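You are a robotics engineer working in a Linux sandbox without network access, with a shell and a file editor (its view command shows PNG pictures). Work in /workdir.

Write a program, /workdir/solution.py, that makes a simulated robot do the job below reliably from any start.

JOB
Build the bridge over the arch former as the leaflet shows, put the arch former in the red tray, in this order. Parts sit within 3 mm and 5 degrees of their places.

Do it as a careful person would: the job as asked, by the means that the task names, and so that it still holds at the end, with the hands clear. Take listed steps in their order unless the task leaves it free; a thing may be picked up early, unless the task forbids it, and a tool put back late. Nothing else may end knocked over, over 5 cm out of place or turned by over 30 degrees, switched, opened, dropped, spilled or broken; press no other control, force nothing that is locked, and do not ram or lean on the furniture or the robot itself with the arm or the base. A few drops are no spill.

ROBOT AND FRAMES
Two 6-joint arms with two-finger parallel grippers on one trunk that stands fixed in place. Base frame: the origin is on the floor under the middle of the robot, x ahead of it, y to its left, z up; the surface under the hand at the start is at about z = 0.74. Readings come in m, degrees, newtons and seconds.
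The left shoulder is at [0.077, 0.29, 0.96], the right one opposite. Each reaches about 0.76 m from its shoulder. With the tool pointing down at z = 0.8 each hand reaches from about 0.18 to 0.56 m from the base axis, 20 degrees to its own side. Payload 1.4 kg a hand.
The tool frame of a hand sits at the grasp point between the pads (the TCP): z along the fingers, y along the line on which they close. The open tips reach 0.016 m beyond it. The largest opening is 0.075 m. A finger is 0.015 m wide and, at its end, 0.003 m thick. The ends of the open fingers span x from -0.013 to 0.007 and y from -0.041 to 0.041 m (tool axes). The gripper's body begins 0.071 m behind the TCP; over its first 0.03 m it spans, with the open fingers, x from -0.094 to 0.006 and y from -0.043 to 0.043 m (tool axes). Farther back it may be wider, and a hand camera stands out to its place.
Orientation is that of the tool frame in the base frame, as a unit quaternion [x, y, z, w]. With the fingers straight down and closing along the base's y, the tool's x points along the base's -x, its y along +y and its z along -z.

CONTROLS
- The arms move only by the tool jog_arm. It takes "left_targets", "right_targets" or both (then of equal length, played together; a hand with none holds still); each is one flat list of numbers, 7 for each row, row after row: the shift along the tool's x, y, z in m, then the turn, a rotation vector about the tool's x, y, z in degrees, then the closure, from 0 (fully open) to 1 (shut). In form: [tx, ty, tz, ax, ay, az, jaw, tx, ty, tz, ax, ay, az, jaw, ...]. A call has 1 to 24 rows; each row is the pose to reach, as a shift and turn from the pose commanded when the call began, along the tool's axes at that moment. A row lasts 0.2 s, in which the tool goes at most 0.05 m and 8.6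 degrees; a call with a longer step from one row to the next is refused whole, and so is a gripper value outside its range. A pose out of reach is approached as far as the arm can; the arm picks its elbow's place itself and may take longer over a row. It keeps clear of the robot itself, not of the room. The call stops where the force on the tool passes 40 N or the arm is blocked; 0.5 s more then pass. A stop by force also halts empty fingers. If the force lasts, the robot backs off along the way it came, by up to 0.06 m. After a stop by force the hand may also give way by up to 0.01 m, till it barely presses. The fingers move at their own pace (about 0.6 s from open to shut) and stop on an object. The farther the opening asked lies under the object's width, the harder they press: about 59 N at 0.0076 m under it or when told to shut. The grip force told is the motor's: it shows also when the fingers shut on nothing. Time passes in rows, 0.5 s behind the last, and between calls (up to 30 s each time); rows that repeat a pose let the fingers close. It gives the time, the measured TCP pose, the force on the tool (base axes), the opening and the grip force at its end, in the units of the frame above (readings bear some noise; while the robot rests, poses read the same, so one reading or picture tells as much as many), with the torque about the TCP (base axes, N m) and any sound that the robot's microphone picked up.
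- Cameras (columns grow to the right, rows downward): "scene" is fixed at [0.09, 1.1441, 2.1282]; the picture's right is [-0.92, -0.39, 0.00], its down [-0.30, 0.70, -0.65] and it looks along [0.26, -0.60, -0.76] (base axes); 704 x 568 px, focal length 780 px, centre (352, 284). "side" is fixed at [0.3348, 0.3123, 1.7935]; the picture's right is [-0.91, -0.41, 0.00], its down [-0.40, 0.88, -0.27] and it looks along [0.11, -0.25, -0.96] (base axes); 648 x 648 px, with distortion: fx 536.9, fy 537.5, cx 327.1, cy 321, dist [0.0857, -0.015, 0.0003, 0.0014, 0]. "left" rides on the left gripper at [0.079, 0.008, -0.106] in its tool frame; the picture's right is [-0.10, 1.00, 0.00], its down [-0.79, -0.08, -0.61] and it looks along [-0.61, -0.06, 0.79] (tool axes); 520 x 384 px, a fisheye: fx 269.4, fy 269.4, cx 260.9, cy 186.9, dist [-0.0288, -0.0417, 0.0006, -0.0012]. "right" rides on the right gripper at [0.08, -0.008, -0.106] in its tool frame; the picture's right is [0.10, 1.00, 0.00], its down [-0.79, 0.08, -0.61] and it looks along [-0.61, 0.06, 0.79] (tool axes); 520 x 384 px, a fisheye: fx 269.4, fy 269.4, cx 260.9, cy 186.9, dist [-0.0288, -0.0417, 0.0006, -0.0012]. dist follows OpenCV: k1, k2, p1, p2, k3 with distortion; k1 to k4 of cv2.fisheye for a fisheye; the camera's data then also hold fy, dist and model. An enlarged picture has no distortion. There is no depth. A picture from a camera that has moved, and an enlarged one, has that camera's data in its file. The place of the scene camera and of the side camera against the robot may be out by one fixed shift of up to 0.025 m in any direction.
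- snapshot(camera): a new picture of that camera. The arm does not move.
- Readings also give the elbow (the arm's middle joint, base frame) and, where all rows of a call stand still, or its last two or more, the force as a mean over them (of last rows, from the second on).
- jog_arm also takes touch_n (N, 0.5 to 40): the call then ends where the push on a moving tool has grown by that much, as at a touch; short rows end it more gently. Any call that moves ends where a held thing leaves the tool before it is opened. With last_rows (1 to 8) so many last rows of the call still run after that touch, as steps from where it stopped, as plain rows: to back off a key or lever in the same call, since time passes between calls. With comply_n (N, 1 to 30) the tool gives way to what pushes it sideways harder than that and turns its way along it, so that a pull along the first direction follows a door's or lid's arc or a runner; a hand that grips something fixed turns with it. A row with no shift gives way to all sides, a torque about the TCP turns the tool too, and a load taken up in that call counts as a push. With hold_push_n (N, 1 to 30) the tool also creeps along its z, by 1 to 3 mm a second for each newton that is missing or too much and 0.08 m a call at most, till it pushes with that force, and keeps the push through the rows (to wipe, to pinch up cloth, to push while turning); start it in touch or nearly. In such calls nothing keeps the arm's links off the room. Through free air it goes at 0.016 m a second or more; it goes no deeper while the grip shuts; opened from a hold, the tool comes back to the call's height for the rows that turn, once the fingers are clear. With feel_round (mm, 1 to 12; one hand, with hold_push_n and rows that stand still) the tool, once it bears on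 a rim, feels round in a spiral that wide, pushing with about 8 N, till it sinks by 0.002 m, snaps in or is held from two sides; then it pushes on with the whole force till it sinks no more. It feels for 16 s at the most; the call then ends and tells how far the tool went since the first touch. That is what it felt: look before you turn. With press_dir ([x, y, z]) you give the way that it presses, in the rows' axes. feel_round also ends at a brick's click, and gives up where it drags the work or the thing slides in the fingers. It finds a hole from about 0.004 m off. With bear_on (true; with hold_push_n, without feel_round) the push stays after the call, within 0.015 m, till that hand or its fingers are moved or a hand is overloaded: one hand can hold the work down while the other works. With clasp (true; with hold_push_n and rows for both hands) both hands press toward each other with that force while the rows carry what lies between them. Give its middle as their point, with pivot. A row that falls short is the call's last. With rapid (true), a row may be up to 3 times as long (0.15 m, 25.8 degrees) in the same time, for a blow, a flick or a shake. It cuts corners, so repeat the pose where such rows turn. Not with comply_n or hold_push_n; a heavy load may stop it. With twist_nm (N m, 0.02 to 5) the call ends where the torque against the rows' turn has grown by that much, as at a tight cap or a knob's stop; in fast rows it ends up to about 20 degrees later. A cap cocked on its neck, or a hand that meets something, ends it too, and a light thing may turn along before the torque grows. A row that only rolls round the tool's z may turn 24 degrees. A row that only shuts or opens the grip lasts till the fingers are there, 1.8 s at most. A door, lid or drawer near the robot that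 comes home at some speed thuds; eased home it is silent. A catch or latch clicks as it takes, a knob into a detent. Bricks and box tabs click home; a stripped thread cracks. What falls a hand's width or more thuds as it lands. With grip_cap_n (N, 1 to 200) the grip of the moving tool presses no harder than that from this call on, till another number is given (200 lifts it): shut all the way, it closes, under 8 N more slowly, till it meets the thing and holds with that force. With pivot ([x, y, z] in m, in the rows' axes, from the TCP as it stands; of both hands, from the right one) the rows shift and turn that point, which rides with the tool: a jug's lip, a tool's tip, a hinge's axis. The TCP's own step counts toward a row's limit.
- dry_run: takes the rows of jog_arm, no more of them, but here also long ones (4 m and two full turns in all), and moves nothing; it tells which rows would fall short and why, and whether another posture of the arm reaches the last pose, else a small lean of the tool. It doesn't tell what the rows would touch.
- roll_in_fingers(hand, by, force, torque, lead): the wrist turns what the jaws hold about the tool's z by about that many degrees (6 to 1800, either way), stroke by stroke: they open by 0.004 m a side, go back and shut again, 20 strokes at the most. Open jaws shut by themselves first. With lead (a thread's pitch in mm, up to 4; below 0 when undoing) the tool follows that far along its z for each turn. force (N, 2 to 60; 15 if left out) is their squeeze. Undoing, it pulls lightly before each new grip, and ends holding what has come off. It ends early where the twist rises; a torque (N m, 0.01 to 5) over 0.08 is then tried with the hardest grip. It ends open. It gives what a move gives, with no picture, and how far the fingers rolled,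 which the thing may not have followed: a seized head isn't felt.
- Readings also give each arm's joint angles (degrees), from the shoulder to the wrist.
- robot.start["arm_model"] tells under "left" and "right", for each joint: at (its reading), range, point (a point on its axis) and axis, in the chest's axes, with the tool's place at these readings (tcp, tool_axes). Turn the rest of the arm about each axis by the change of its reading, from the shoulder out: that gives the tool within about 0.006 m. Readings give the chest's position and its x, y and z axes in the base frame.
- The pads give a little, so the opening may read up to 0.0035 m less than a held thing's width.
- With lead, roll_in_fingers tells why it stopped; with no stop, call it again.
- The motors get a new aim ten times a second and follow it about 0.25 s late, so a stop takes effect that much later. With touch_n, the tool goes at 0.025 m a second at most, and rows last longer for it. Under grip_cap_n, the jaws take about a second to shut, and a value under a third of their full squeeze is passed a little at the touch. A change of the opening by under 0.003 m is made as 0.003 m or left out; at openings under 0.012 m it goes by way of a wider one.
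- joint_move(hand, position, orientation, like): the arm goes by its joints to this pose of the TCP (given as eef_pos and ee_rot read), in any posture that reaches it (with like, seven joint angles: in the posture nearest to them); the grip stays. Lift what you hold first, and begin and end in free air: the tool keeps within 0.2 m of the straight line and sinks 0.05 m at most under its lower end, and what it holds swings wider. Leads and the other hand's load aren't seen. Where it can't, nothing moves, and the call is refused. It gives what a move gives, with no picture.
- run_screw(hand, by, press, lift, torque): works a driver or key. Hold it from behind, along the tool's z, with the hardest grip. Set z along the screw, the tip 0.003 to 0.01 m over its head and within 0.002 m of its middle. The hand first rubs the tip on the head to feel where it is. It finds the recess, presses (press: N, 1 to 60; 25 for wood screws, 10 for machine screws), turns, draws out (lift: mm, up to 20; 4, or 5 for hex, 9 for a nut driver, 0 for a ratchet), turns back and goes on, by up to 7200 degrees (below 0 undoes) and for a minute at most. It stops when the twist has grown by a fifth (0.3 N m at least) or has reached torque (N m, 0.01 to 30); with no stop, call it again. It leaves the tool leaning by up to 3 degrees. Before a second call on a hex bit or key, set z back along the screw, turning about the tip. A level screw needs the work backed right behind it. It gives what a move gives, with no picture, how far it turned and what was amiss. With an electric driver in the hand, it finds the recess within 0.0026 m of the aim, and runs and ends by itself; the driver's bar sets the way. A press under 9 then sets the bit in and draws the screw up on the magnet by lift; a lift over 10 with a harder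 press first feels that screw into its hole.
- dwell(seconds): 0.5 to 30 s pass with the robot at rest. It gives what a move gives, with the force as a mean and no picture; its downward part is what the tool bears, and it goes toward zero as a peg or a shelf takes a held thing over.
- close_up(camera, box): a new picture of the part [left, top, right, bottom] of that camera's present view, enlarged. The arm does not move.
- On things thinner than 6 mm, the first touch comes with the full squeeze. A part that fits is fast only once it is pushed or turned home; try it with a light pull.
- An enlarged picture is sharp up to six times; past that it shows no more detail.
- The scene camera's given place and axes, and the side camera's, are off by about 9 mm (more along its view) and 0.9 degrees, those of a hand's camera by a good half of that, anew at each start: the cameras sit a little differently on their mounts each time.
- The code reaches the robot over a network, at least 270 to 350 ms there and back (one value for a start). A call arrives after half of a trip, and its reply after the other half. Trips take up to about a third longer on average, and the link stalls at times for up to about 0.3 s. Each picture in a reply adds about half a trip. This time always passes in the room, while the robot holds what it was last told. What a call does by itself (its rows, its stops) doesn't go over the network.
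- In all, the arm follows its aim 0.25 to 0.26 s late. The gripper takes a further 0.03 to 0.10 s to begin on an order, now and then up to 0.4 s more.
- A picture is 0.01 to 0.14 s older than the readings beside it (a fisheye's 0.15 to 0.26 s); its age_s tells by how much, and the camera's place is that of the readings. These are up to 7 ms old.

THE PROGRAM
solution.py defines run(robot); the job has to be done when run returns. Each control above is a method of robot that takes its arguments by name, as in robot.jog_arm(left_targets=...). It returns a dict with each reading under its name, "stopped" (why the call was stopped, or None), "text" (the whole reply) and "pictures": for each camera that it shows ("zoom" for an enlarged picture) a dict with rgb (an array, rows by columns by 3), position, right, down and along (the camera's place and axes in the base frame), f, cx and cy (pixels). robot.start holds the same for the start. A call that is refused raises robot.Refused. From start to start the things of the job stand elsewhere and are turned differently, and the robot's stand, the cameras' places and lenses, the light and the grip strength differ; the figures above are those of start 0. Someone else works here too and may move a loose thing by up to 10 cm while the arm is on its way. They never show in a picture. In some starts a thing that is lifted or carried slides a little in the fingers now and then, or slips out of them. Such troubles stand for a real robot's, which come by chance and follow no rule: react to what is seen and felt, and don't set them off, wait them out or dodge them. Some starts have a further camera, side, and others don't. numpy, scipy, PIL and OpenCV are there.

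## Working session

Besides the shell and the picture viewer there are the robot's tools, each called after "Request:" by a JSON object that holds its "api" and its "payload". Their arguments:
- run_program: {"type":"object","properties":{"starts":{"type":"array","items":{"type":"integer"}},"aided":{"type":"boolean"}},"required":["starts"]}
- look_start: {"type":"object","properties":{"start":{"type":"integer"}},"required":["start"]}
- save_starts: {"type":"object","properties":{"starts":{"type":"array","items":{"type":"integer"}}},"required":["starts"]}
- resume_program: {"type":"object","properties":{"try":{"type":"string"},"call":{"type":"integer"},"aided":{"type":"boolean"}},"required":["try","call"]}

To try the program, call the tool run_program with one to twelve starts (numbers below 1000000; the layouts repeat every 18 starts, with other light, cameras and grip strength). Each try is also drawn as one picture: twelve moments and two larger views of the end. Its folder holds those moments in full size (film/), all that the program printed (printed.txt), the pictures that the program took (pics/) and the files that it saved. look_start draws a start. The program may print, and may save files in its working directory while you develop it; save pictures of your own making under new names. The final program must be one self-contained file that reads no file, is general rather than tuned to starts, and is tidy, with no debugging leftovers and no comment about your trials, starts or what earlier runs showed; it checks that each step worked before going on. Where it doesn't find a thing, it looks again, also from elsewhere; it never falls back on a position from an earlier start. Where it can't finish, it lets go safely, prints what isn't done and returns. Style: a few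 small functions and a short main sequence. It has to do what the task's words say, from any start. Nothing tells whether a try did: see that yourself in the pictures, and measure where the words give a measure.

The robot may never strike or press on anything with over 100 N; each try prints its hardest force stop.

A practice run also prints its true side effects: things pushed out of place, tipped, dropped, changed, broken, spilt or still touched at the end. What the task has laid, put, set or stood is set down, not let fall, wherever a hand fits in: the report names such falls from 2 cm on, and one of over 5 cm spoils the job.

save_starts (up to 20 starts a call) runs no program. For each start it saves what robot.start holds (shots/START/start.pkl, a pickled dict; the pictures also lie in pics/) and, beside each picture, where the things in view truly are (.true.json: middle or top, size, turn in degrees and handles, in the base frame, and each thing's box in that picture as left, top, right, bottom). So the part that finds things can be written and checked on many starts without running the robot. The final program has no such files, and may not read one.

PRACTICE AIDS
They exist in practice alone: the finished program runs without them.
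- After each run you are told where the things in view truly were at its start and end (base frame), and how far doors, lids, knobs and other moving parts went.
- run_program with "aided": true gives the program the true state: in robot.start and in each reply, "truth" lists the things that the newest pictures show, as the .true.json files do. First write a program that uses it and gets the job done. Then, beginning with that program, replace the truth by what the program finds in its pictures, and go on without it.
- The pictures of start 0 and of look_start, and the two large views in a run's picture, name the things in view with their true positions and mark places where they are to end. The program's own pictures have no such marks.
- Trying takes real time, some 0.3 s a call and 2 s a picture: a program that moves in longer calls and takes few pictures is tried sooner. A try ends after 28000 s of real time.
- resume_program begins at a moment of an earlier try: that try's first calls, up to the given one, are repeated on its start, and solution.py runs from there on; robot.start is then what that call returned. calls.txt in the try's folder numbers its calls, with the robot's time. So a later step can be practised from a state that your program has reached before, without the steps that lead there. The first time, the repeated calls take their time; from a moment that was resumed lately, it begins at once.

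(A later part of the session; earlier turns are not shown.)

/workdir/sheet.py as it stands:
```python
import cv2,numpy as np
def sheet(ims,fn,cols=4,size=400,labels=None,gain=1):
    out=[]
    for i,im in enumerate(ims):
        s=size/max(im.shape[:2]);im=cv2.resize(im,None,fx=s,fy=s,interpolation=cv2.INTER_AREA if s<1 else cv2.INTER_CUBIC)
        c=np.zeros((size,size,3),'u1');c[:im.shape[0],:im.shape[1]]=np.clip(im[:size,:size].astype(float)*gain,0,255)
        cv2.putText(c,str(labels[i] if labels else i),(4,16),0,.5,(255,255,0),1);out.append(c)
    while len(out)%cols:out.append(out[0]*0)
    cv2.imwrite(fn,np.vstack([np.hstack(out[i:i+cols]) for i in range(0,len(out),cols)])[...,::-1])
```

```bash
cd /workdir && ls && wc -l src/*.py && cat exp.py lib.py solution.py
```

```text
__pycache__
cells
col1.py
det.py
dev0.py
e1.py
e2.py
e3.py
exp.py
fing1.py
fing2.py
fits.py
k3.py
kcal.pkl
kcal.py
kcal2.py
kin0.py
lagfit.py
lay.py
lg.sh
lib.py
main_run.py
meas1.py
meas2.py
meas3.py
meas4.py
mont.py
pics
q1.py
q2.py
q3.py
runs
seeded_run.py
sheet.py
shots
solution.py
src
start0
survey_collect.py
t1.py
t2.py
t3.py
t4.py
t5.py
v0.py
v1.py
views
vis0.py
  134 src/a_geom.py
   93 src/b_shapes.py
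  120 src/c_vision.py
  233 src/d_arm.py
  175 src/f_plan.py
   61 src/g_cell.py
  111 src/h_hands.py
  199 src/i_find.py
  254 src/j_job.py
 1380 total
import glob as _g
for _f in sorted(_g.glob('/workdir/src/[a-z]_*.py')): exec(compile(open(_f).read(),_f,'exec'))
import pickle,time,json,os,sys,builtins,traceback
from sheet import sheet
from lib import layout,draw
np.set_printoptions(precision=2,suppress=True,linewidth=200)
PL={0:(585,50),1:(535,50),2:(535,-200),3:(535,50),4:(535,50),5:(635,0),6:(635,50),7:(635,0),8:(585,-50),9:(485,0),10:(535,0),11:(585,-50),12:(535,-50),13:(585,-50),14:(585,-50),15:(585,50),16:(535,100),17:(535,0)}
START=int(os.getcwd().split('start')[-1].split('_')[0]) if 'start' in os.getcwd() else 0
_log=open('log.txt','w') if 'runs' in os.getcwd() else sys.stdout
class Done(BaseException):pass
def records(d):
    f=open(d+'/rec.pkl','rb')
    while True:
        try:yield pickle.load(f)
        except EOFError:return
class Replay:
    class Refused(Exception):pass
    def __init__(s,run,upto=10**9):
        global START
        s.d=_g.glob(f'/workdir/runs/{run}*')[0];s.it=records(s.d);s.start=next(s.it)[2];s.z=iter(sorted(_g.glob(s.d+'/pics/*zoom.png'),key=lambda f:int(os.path.basename(f).split('_')[0])));s.left=upto
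        START=int(s.d.split('start')[-1])
    def __getattr__(s,n):
        def f(**k):
            s.left-=1;m,k0,r=next(s.it,(None,)*3);s.asked=(n,k)
            if m!=n or s.left<0:raise Done(f'{n} asked, {m} recorded')
            if 'zoom' in r['pictures']:r['pictures']['zoom']['rgb']=cv2.imread(next(s.z))[...,::-1]
            return r
        return f
class Spy:
    def __init__(s,robot):s.r=robot;s.start=robot.start;s.last=None;s.Refused=robot.Refused;s.n=0;s.t=0;s.rec=None if isinstance(robot,Replay) else open('rec.pkl','wb');s.keep('start',{},robot.start)
    def keep(s,n,k,r):
        if s.rec:pickle.dump((n,k,{**r,'pictures':{c:{a:b for a,b in p.items() if a!='rgb'} for c,p in r.get('pictures',{}).items()}}),s.rec);s.rec.flush()
    def __getattr__(s,n):
        def f(**k):
            s.last=getattr(s.r,n)(**k);s.n+=1;s.keep(n,k,s.last);s.t=s.last.get('time_s',s.t)
            if s.last['stopped'] or 'out of reach' in s.last['text']:trace('STOP',[l for l in s.last['text'].split('\n') if not l.startswith(('left_','right_','chest'))])
            return s.last
        return f
spy=None;N=[0];LAST={};FITS='fits' if 'runs' in os.getcwd() else '/workdir/runs/replay/fits'
def trace(*a): builtins.print(f'[{spy.n if spy else 0}]',*a,file=_log,flush=True)
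def note(tag,part,fit):
    os.makedirs(FITS,exist_ok=True);N[0]+=1;LAST[N[0]]=fit;LAST.pop(N[0]-12,0)
    im=draw(fit.view,[(fit.shape,fit.T)],fit.blockers);cv2.putText(im,f'{N[0]} {tag} {part.kind} {fit.score:.2f}',(5,im.shape[0]-8),0,.7,(255,255,0),2)
    cv2.imwrite(f'{FITS}/{N[0]:03d}.jpg',im[...,::-1])
    trace(f'   #{N[0]}',tag,part.kind,f'{fit.score:.2f}',fit.count,between(fit.guess,fit.T))
def describe(m):
    T=m.goal@m.grasp
    return f"{m.arm.name} {m.part.kind} w{m.width:.0f} twist {m.twist} from {m.part.T[:2,3]*1000} to {m.goal[:3,3]*1000} last={m.last} tilt {np.degrees(np.arcsin(abs(m.goal[2,0]))):.0f} lean {'u' if T[2,0]>0 else 'd'}{np.degrees(np.arccos(-T[2,2])):.0f}"
def seeded(robot):
    global spy
    spy=Spy(robot);cell=Cell(spy)
    P=shift(*PL[START%18],756)@shift(-5)
    for a in cell.arms:park(cell,a)
    for a in cell.arms:
        for w in(75,45):
            a.grip(w);sh=finger_outline(a.width)
            v=a.look(apply(a.tool,box((-40,6),(-45,45),(-25,16))*MM));v.T=a.mount
            f=Fit(sh,np.eye(4),v,(np.sqrt(a.covariance[15,15])+.3,.5));a.learn_mount(f);trace('finger',round(f.score,2),a.errors[15:])
        a.grip(75)
        for i,(dx,dy,z,lean,yaw,roll) in enumerate([(-130,0,180,15,0,0),(-110,30,160,25,-40,0),(-70,-20,150,20,-60,30),(-110,0,150,40,-20,-15),(-80,60,160,20,70,10)]):
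            for back in range(0,200,10):
                T=P@shift(dx-back,dy*a.side,z)@turn(X,-a.side*roll)@turn(Y,-lean)@turn(Z,-a.side*yaw)@DOWN
                if a.room(T)>8:break
            a.follow([a.joints(T)])
            v=a.look(apply(P,box((-95,45),(-150,150),[0])*MM))
            f=Fit(SHAPES['plate'],P,v,(20,4) if i==0 else (6,1.5),a.blockers());trace('plate',round(f.score,2),f.count,between(P,f.T))
            if f.score>.5:a.learn_landmark(P,f)
        trace(a.errors);park(cell,a)
    cell.plate=Part('plate',P);cell.parts=[Part(k,T) for k,T,_ in layout(START)]
    return cell
def started(robot):
    global spy
    spy=Spy(robot);cell=Cell(spy)
    for a in cell.arms:calibrate(cell,a)
    survey(cell)
    b=np.mean([a.errors[:3] for a in cell.arms],0);b[2]=0;L=layout(START);o=[]
    for p in cell.parts:
        d,g=min((apart(T@S,moved(p.T,-b)) for k,T,_ in L if k==p.kind for S in symmetries(k)),key=lambda e:e[0]+e[1]);o.append(f'{p.kind[:4]} {d:.0f}/{g:.0f}')
    trace('SURVEY plate',(cell.plate.T[:2,3]/MM-b[:2]).round(),'trim',*[a.trim(a.errors).round() for a in cell.arms],*o)
    pickle.dump(([a.errors for a in cell.arms],cell.plate.T,[(p.kind,p.T) for p in cell.parts]),open(f'/workdir/cells/{START%18}.pkl','wb'))
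    return cell
# dev: loads the src modules into this namespace
import glob as _g
for _f in sorted(_g.glob('/workdir/src/[a-z]_*.py')): exec(compile(open(_f).read(),_f,'exec'))
import pickle,time,json,os,sys
from sheet import sheet
np.set_printoptions(precision=2,suppress=True,linewidth=200)
def draw(v,items,blockers=(),gain=1.3):
    im=np.clip(v.image*gain,0,255).astype('u1')
    for sh,T in items:
        for p in edge_points(sh,T,v,list(blockers),6)[0]:cv2.circle(im,(int(round(p[0]*8)),int(round(p[1]*8))),7,(0,255,255),-1,cv2.LINE_AA,3)
    return im
KIND={'abutment block':'abutment','arch stone':'stone','keystone':'keystone','bridge pier':'pier','road deck':'deck','model lamp post':'lamp','arch former':'former','red tray':'tray'}
def true_T(t):
    k=KIND[t['name']];c=np.array(t['centre'])
    if k=='former': return pose([c[0],c[1],c[2]-.0305])@turn(Z,t['yaw']+90)@shift(32)
    return pose([c[0],c[1],t['foot_top_z'][0]])@turn(Z,t['yaw']-(0 if k=='tray' else 90))
def layout(s):
    T={}
    for f in _g.glob(f'/workdir/shots/{s%18}/pics/*.true.json'):
        for t in json.load(open(f))['things']:
            if 'centre' in t: T[(t['name'],tuple(t['centre']))]=t
    return [(KIND[k[0]],true_T(T[k]),T[k]) for k in sorted(T)]
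import sys;sys.path.insert(0,'/workdir')
from exp import *
def run(robot):
    try: build(started(robot))
    except Exception: trace(traceback.format_exc())
```

```bash
cd /workdir && cat src/a_geom.py src/b_shapes.py
```

```text
import functools
import itertools

import cv2
import numpy as np
from scipy import ndimage
from scipy.spatial import ConvexHull
from scipy.spatial.transform import Rotation

MM = 0.001
DEG = np.pi / 180
X, Y, Z = np.eye(3)
TABLE_Z, PLATE_Z = 0.74, 0.756


class Trouble(Exception):
    """A step did not work out; the text says what was seen or felt."""


# ---------------------------------------------------------------- poses: 4 x 4 matrices, single or stacked

def pose(p=(0, 0, 0), rotation=np.eye(3)):
    T = np.zeros(np.broadcast_shapes(np.shape(p)[:-1], np.shape(rotation)[:-2]) + (4, 4))
    T[..., :3, :3], T[..., :3, 3], T[..., 3, 3] = rotation, p, 1
    return T


def shift(x=0.0, y=0.0, z=0.0):
    """A shift given in mm."""
    return pose(np.stack(np.broadcast_arrays(x, y, z), -1) * MM)


def turn(axis, degrees):
    a = np.asarray(degrees, float)[..., None, None] * DEG
    K = np.array([[0, -axis[2], axis[1]], [axis[2], 0, -axis[0]], [-axis[1], axis[0], 0]])
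    return pose(rotation=np.eye(3) + np.sin(a) * K + (1 - np.cos(a)) * (K @ K))


def inv(T):
    R = np.swapaxes(T[..., :3, :3], -1, -2)
    return pose(-(R @ T[..., :3, 3:])[..., 0], R)


def apply(T, points):
    return np.asarray(points) @ np.swapaxes(T[..., :3, :3], -1, -2) + (T[:3, 3] if T.ndim == 2 else T[:, None, :3, 3])


def moved(T, step):
    """T shifted by step[:3] (mm) and turned about its own origin by step[3:] (degrees), in the outer frame's axes."""
    step = np.asarray(step, float)
    spin = Rotation.from_rotvec(step[..., 3:] * DEG).as_matrix() if step.shape[-1] > 3 else np.eye(3)
    return pose(T[..., :3, 3] + step[..., :3] * MM, spin @ T[..., :3, :3])


def between(A, B):
    """The step that takes A to B."""
    spin = Rotation.from_matrix(B[..., :3, :3] @ np.swapaxes(A[..., :3, :3], -1, -2))
    return np.concatenate([(B[..., :3, 3] - A[..., :3, 3]) / MM, spin.as_rotvec() / DEG], -1)


def apart(A, B):
    """Distance in mm and angle in degrees between two poses."""
    step = between(A, B)
    return np.linalg.norm(step[..., :3], axis=-1), np.linalg.norm(step[..., 3:], axis=-1)


def unit(v):
    return v / np.maximum(np.linalg.norm(v, axis=-1, keepdims=True), 1e-12)


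# ---------------------------------------------------------------- bodies made of convex solids

def box(x, y, z):
    return np.array(list(itertools.product(x, y, z)), float)


def prism(length, outline):
    """An outline in (y, z), drawn out along x."""
    return np.array([(x, y, z) for x in (-length / 2, length / 2) for y, z in outline], float)


def lathe(outline, x=0.0, y=0.0, sides=16):
    """An outline in (radius, z), turned about an upright axis."""
    angles = np.arange(sides) * 2 * np.pi / sides
    return np.array([(x + r * np.cos(a), y + r * np.sin(a), z) for r, z in outline for a in angles])


class Body:
    """Convex solids as their corners and face planes; the counts tell how many belong to each solid."""

    def __init__(self, corners, planes, corner_counts, plane_counts):
        self.corners, self.planes = corners, planes
        self.corner_counts, self.plane_counts = list(corner_counts), list(plane_counts)
        self.first_corner = np.cumsum([0] + self.corner_counts[:-1])
        self.first_plane = np.cumsum([0] + self.plane_counts[:-1])

    @staticmethod
    def of(*solids):
        """From corner lists in mm."""
        planes = [np.unique(ConvexHull(solid * MM).equations.round(7), axis=0) for solid in solids]
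        return Body(np.vstack(solids) * MM, np.vstack(planes), map(len, solids), map(len, planes))

    @staticmethod
    def joined(bodies):
        return Body(np.vstack([b.corners for b in bodies]), np.vstack([b.planes for b in bodies]),
                    sum((b.corner_counts for b in bodies), []), sum((b.plane_counts for b in bodies), []))

    def at(self, T):
        return Body(apply(T, self.corners), self.planes @ inv(T), self.corner_counts, self.plane_counts)

    def solids(self):
        return np.split(self.corners, self.first_corner[1:])

    def heights(self, points):
        return points @ self.planes[:, :3].T + self.planes[:, 3]

    def gaps(self, other):
        """Clearance in mm from each of the other's solids, along the best face normal; below zero where they overlap."""
        def beyond(a, b):
            lowest = np.minimum.reduceat(a.heights(b.corners), b.first_corner, axis=0)
            return np.maximum.reduceat(lowest, a.first_plane, axis=1)
        return np.maximum(beyond(self, other), beyond(other, self).T).min(1) / MM

    def gap(self, other):
        return self.gaps(other).min()

    def hides(self, points, eye):
        """Which of the points cannot be seen from the eye."""
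        a, b = self.heights(points) + 0.15 * MM, self.heights(eye) + 0.15 * MM
        with np.errstate(divide="ignore", invalid="ignore"):
            t = a / (a - b)
        enter = np.maximum.reduceat(np.where(a > b, t, 0), self.first_plane, axis=1).clip(0)
        leave = np.minimum.reduceat(np.where(a < b, t, 1), self.first_plane, axis=1).clip(None, 1)
        return (enter < leave).any(1)


class Shape:
    """A thing's solids as (colour, corners in mm), with their edges and with the lines that show on them."""

    def __init__(self, solids, lines=(), bevel=0.0):
        self.solids, self.lines = [(colour, corners * MM) for colour, corners in solids], lines
        self.body = Body.of(*(corners for _, corners in solids))
        self.bevel, self.middle = bevel * MM, (self.solids[0][1].min(0) + self.solids[0][1].max(0)) / 2
        edges = [(a * MM, b * MM, 0 * Z, 0 * Z, colour) for colour, (a, b) in lines]
        for colour, corners in self.solids:
            hull = ConvexHull(corners)
            normal = hull.equations[:, :3]
            for face, side in itertools.product(range(len(normal)), range(3)):
                other = hull.neighbors[face, side]
                if other > face and normal[face] @ normal[other] < 0.9995:
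                    edges.append((*corners[np.delete(hull.simplices[face], side)], normal[face], normal[other], colour))
        self.start, self.end, self.left, self.right, self.colour = map(np.array, zip(*edges))
        self.smooth = (self.left * self.right).sum(1) > 0.9


# ---------------------------------------------------------------- the kit, in mm: x across the bridge, y along it, z up

def peg(x, y, z, height):
    return "tan", lathe([(3, z), (3, z + height - 3), (1.5, z + height)], x, y)


def loop(colour, points):
    points = np.array(points, float)
    return [(colour, pair) for pair in zip(points, np.roll(points, 1, axis=0))]


def rectangle(x, y, z):
    return box(x, y, [z])[[0, 1, 3, 2]]


FACETS = np.linspace(-62.7, 62.7, 8) * DEG
WEDGE = prism(44, [(-11.37, 0), (11.37, 0), (15.68, 26.38), (-15.68, 26.38)])
SHAPES = {
    "plate": Shape([("green", box((-95, 45), (-150, 150), (-16, 0))), ("tan", box((21.5, 28.3), (-40, 40), (0, 5)))],
                   [line for s in (1, -1) for line in loop("green", rectangle((-22.45, 22.45), (66.2 * s, 132.55 * s), 0))]
                   + [("green", box((-95, 43), [64 * s], [0])) for s in (1, -1)]),
    "former": Shape([("orange", prism(40, [(-65.7, 0), (65.7, 0), *zip(74 * np.sin(FACETS), 74 * np.cos(FACETS) - 12.6)])),
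                     ("orange", box((-85, -20), (-11, 11), (1, 25)))]),
    "abutment": Shape([("grey", prism(44, [(-32.7, 0), (32.7, 0), (32.7, 39.2), (-9.2, 39.2), (-32.7, 27.3)])),
                       peg(11, 17.85, 39.2, 8.3), peg(-11, 17.85, 39.2, 8.3)]),
    "stone": Shape([("tan", WEDGE)]),
    "keystone": Shape([("red", WEDGE)]),
    "pier": Shape([("tan", box((-22, 22), (-12.9, 12.9), (0, 55.6))), peg(0, 0, 55.6, 9)]),
    "deck": Shape([("slate", box((-25, 25), (-140, 140), (0, 8))), peg(0, 0, 8, 10)]
                  + [("tan", box((21 * s, 25 * s), (-140, 140), (8, 16))) for s in (1, -1)],
                  [line for s in (1, -1) for line in loop("slate", lathe([(3.9, 8)], 0, 117 * s, 12))]),
    "lamp": Shape([("bottle", lathe([(8.7, 0), (8.7, 11.7), (2.5, 16.2)])), ("bottle", lathe([(2.5, 16.2), (2.5, 44)])),
                   ("", lathe([(6.8, 44), (6.8, 55), (0.8, 61)]))]),
    "tray": Shape([("red", box((-95, 95), (-80, 80), (0, 4)))]
                  + [("red", box((-95, 95), (76 * s, 80 * s), (0, 25))) for s in (1, -1)]
                  + [("red", box((91 * s, 95 * s), (-80, 80), (0, 25))) for s in (1, -1)]),
}
TABLE = Body.of(box((100, 1300), (-1000, 1000), (640, TABLE_Z / MM)))
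LEAFLET = Body.of(box((180, 400), (-230, 230), (-16, 300)))


# ---------------------------------------------------------------- the hand, in the tool frame

def finger_solids(side, width):
    def section(z, back, thickness):
        inner = width / 2 - 0.14 + (16 - z) * 0.034
        return box((back, 6), (side * inner, side * (inner + thickness)), [z])
    sections = [section(16, -6.8, 3.2), section(-8, -26.6, 5.5), section(-28, -43.1, 13.7),
                np.vstack([section(-48, -90, 21), section(-66, -92, 23)])]
    return [np.vstack(pair) for pair in zip(sections, sections[1:])]


FINGERS = {side: Body.of(*finger_solids(side, 0)) for side in (1, -1)}
PALM = Body.of(box((-94, 8), (-50, 50), (-87, -56)), box((-94, -14), (-30, 30), (-102, -87)),
               box((-74, -14), (-30, 30), (-198, -102)))
CAMERA = Body.of(box((-14, 80), (-14, 14), (-124, -106)),
                 apply(turn(Y, -37.6), box((-15, 15), (-24, 24), (-15, 15))) + [86.5, 0, -115.5])
WRIST = Body.of(box((-35, 97), (-35, 35), (-32, 110)))


def fingers(widths):
    return [FINGERS[side].at(shift(y=side * width / 2)) for side in (1, -1) for width in np.ravel(widths)]


def finger_outline(width):
    """The lines that bound the fingers in the hand camera's picture."""
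    lines = []
    for side in (1, -1):
        tip, middle = finger_solids(side, width)[:2]
        path = [middle[7], tip[7], tip[3], tip[2], tip[0], middle[4]]
        lines += [("", pair) for pair in zip(path, path[1:])]
    return Shape([("", box((-94, -74), (-15, 15), (-102, -87)))], lines)
```

```bash
cd /workdir && cat src/c_vision.py
```

```text
# ---------------------------------------------------------------- pictures

class View:
    """A pinhole picture, taken from the camera pose T."""

    def __init__(self, picture, T):
        self.image = picture["rgb"].astype(np.float32)
        self.f, self.centre, self.T = picture["f"], np.array([picture["cx"], picture["cy"]]), T
        self.size = np.array(self.image.shape[1::-1])

    def project(self, points):
        """Pixels and depths."""
        c = apply(inv(self.T), points)
        depth = np.maximum(c[..., 2:], MM)
        return c[..., :2] / depth * self.f + self.centre, depth[..., 0]


def edge_points(shape, T, view, blockers, spacing=5):
    """Points along the visible edges of a shape: their pixels, the pixels' normals, and how a step of T moves them."""
    eye = view.T[:3, 3]
    sight = apply(inv(T), eye) - shape.start
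    left, right = (sight * shape.left).sum(1) >= 0, (sight * shape.right).sum(1) >= 0
    edges = np.flatnonzero(np.where(shape.smooth, left ^ right, left | right))
    span = shape.end - shape.start
    reach = np.maximum(np.linalg.norm(sight - span / 2, axis=1), 0.08)
    count = np.maximum(np.linalg.norm(span, axis=1) / reach * view.f / spacing, 1).astype(int)[edges]
    edge = np.repeat(edges, count)
    local = shape.start[edge] + span[edge] * np.concatenate([(np.arange(n) + 0.5) / n for n in count])[:, None]
    points = apply(T, local)
    pixels, depth = view.project(points)
    keep = np.flatnonzero((pixels > 4).all(1) & (pixels < view.size - 5).all(1) & (depth > 0.03))
    keep = keep[~Body.joined([shape.body.at(T), *blockers]).hides(points[keep], eye)]
    edge, points, pixels, depth = edge[keep], points[keep], pixels[keep], depth[keep]

    across = unit(np.cross(span[edge] @ T[:3, :3].T, points - eye))
    faces = (shape.left[edge] + shape.right[edge]) @ T[:3, :3].T
    across *= np.where((across * faces).sum(1) < 0, -1, 1)[:, None]
    flat = across @ view.T[:3, :2]
    gain = view.f / depth / np.maximum(np.linalg.norm(flat, axis=1), 0.1)
    outline = (left ^ right)[edge]
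    rounding = shape.bevel * ((across * faces).sum(1) / (1 + (shape.left * shape.right).sum(1)[edge]) - 1) * outline
    normals = unit(flat)
    pixels = pixels - normals * (rounding * gain)[:, None]
    slopes = np.hstack([across * MM, np.cross(points - T[:3, 3], across) * DEG]) * gain[:, None]
    return pixels, normals, slopes, edge, outline


def edge_strengths(view, pixels, normals, reach):
    """How clearly an edge shows at each whole-pixel offset along the normals."""
    offsets = np.arange(-reach - 2, reach + 3)
    tangents = normals[:, ::-1] * [1, -1]
    grid = (pixels[:, None, None] + normals[:, None, None] * offsets[:, None, None]
            + tangents[:, None, None] * np.linspace(-3, 3, 5)[:, None]).astype(np.float32)
    profile = cv2.remap(view.image, grid.reshape(len(pixels), -1, 2), None, cv2.INTER_LINEAR, borderMode=cv2.BORDER_REPLICATE)
    profile = profile.reshape(len(pixels), len(offsets), 5, 3).mean(2)
    return np.linalg.norm(ndimage.gaussian_filter1d(profile, 1.1, axis=1, order=1), axis=2)[:, 2:-2]


def crests(strength):
    """Weights from 0 to 1 at the maxima of the edge strengths, and the maxima's exact offsets."""
    a, b, c = strength[:, :-2], strength[:, 1:-1], strength[:, 2:]
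    offsets = np.arange(b.shape[1]) - b.shape[1] // 2 + np.clip(0.5 * (a - c) / np.minimum(a - 2 * b + c, -1e-6), -1, 1)
    return ((b >= a) & (b > c)) * b * b / (b * b + 9), offsets


class Fit:
    """Where a shape's edges lie best on those of a picture, starting from a guess that is good to `spread` (mm, degrees)."""

    ALIKE = 8                    # about so many neighbouring points err alike, and so count as one

    def __init__(self, shape, guess, view, spread, blockers=()):
        self.shape, self.guess, self.view, self.blockers = shape, guess, view, blockers
        self.spread = np.resize(np.repeat(spread, 3) if len(spread) == 2 else spread, 6).astype(float)
        self.T, self.score, self.information, self.count = guess, 0.0, np.zeros((6, 6)), 0
        for reach, trials in ((None, 40), (8, 8), (4, 1), (4, 1)):
            if not self.improve(reach, trials):
                break

    def improve(self, reach, trials):
        pixels, normals, slopes, edge, outline = edge_points(self.shape, self.T, self.view, self.blockers)
        self.count = len(pixels)
        if self.count < 15:
            self.score = 0.0
            return False
        play = np.sqrt(((slopes * self.spread) ** 2).sum(1)).mean()
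        reach = reach or int(np.clip(2.5 * play, 6, 60))
        weights, offsets = crests(edge_strengths(self.view, pixels, normals, reach))
        best = np.argsort(-weights, axis=1)[:, :max(2, reach // 4)]
        weights, offsets = np.take_along_axis(weights, best, 1), np.take_along_axis(offsets, best, 1)
        prior, drift = np.diag(self.spread ** -2), between(self.guess, self.T)

        def support(steps, blur):
            misses = offsets - (steps @ slopes.T)[..., None]
            near = weights / (1 + (misses / blur) ** 2) ** 2
            return near, 0.5 * near.max(-1).sum(-1) - 0.5 * (((steps + drift) / self.spread) ** 2).sum(-1)

        steps = np.random.default_rng(0).normal(size=(10 * trials, 6)) * self.spread * min(1, 0.4 * reach / play)
        steps[0] = 0
        if trials > 1:
            steps = steps[np.r_[0, np.argsort(-support(steps, reach / 4)[1])[:trials // 3]]]
        steps = steps[:trials]
        for blur in np.geomspace(reach / 3, 1.2, 7):
            near = support(steps, blur)[0]
            share = near.max(-1) / blur ** 2 / (self.ALIKE if trials == 1 else 1)
            goal = (near ** 2 * offsets).sum(-1) / np.maximum((near ** 2).sum(-1), 1e-12)
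            information = np.einsum("tn,ni,nj->tij", share, slopes, slopes, optimize=True)
            steps = np.linalg.solve(information + prior, ((share * goal) @ slopes - prior @ drift)[..., None])[..., 0]
        near, merit = support(steps, 1.5)
        winner = merit.argmax()
        self.T, self.information = moved(self.T, steps[winner]), information[winner]
        self.score = float(near[winner].max(-1).mean())
        return True


def best_fit(shape, guess, view, spread, blockers=(), widenings=(1, 2.5, 5)):
    """Tries ever wider spreads; a wider one has to fit clearly better."""
    fits = [Fit(shape, guess, view, np.multiply(spread, factor), blockers) for factor in widenings]
    return fits[np.argmax([fit.score - 0.03 * rank for rank, fit in enumerate(fits)])]
```

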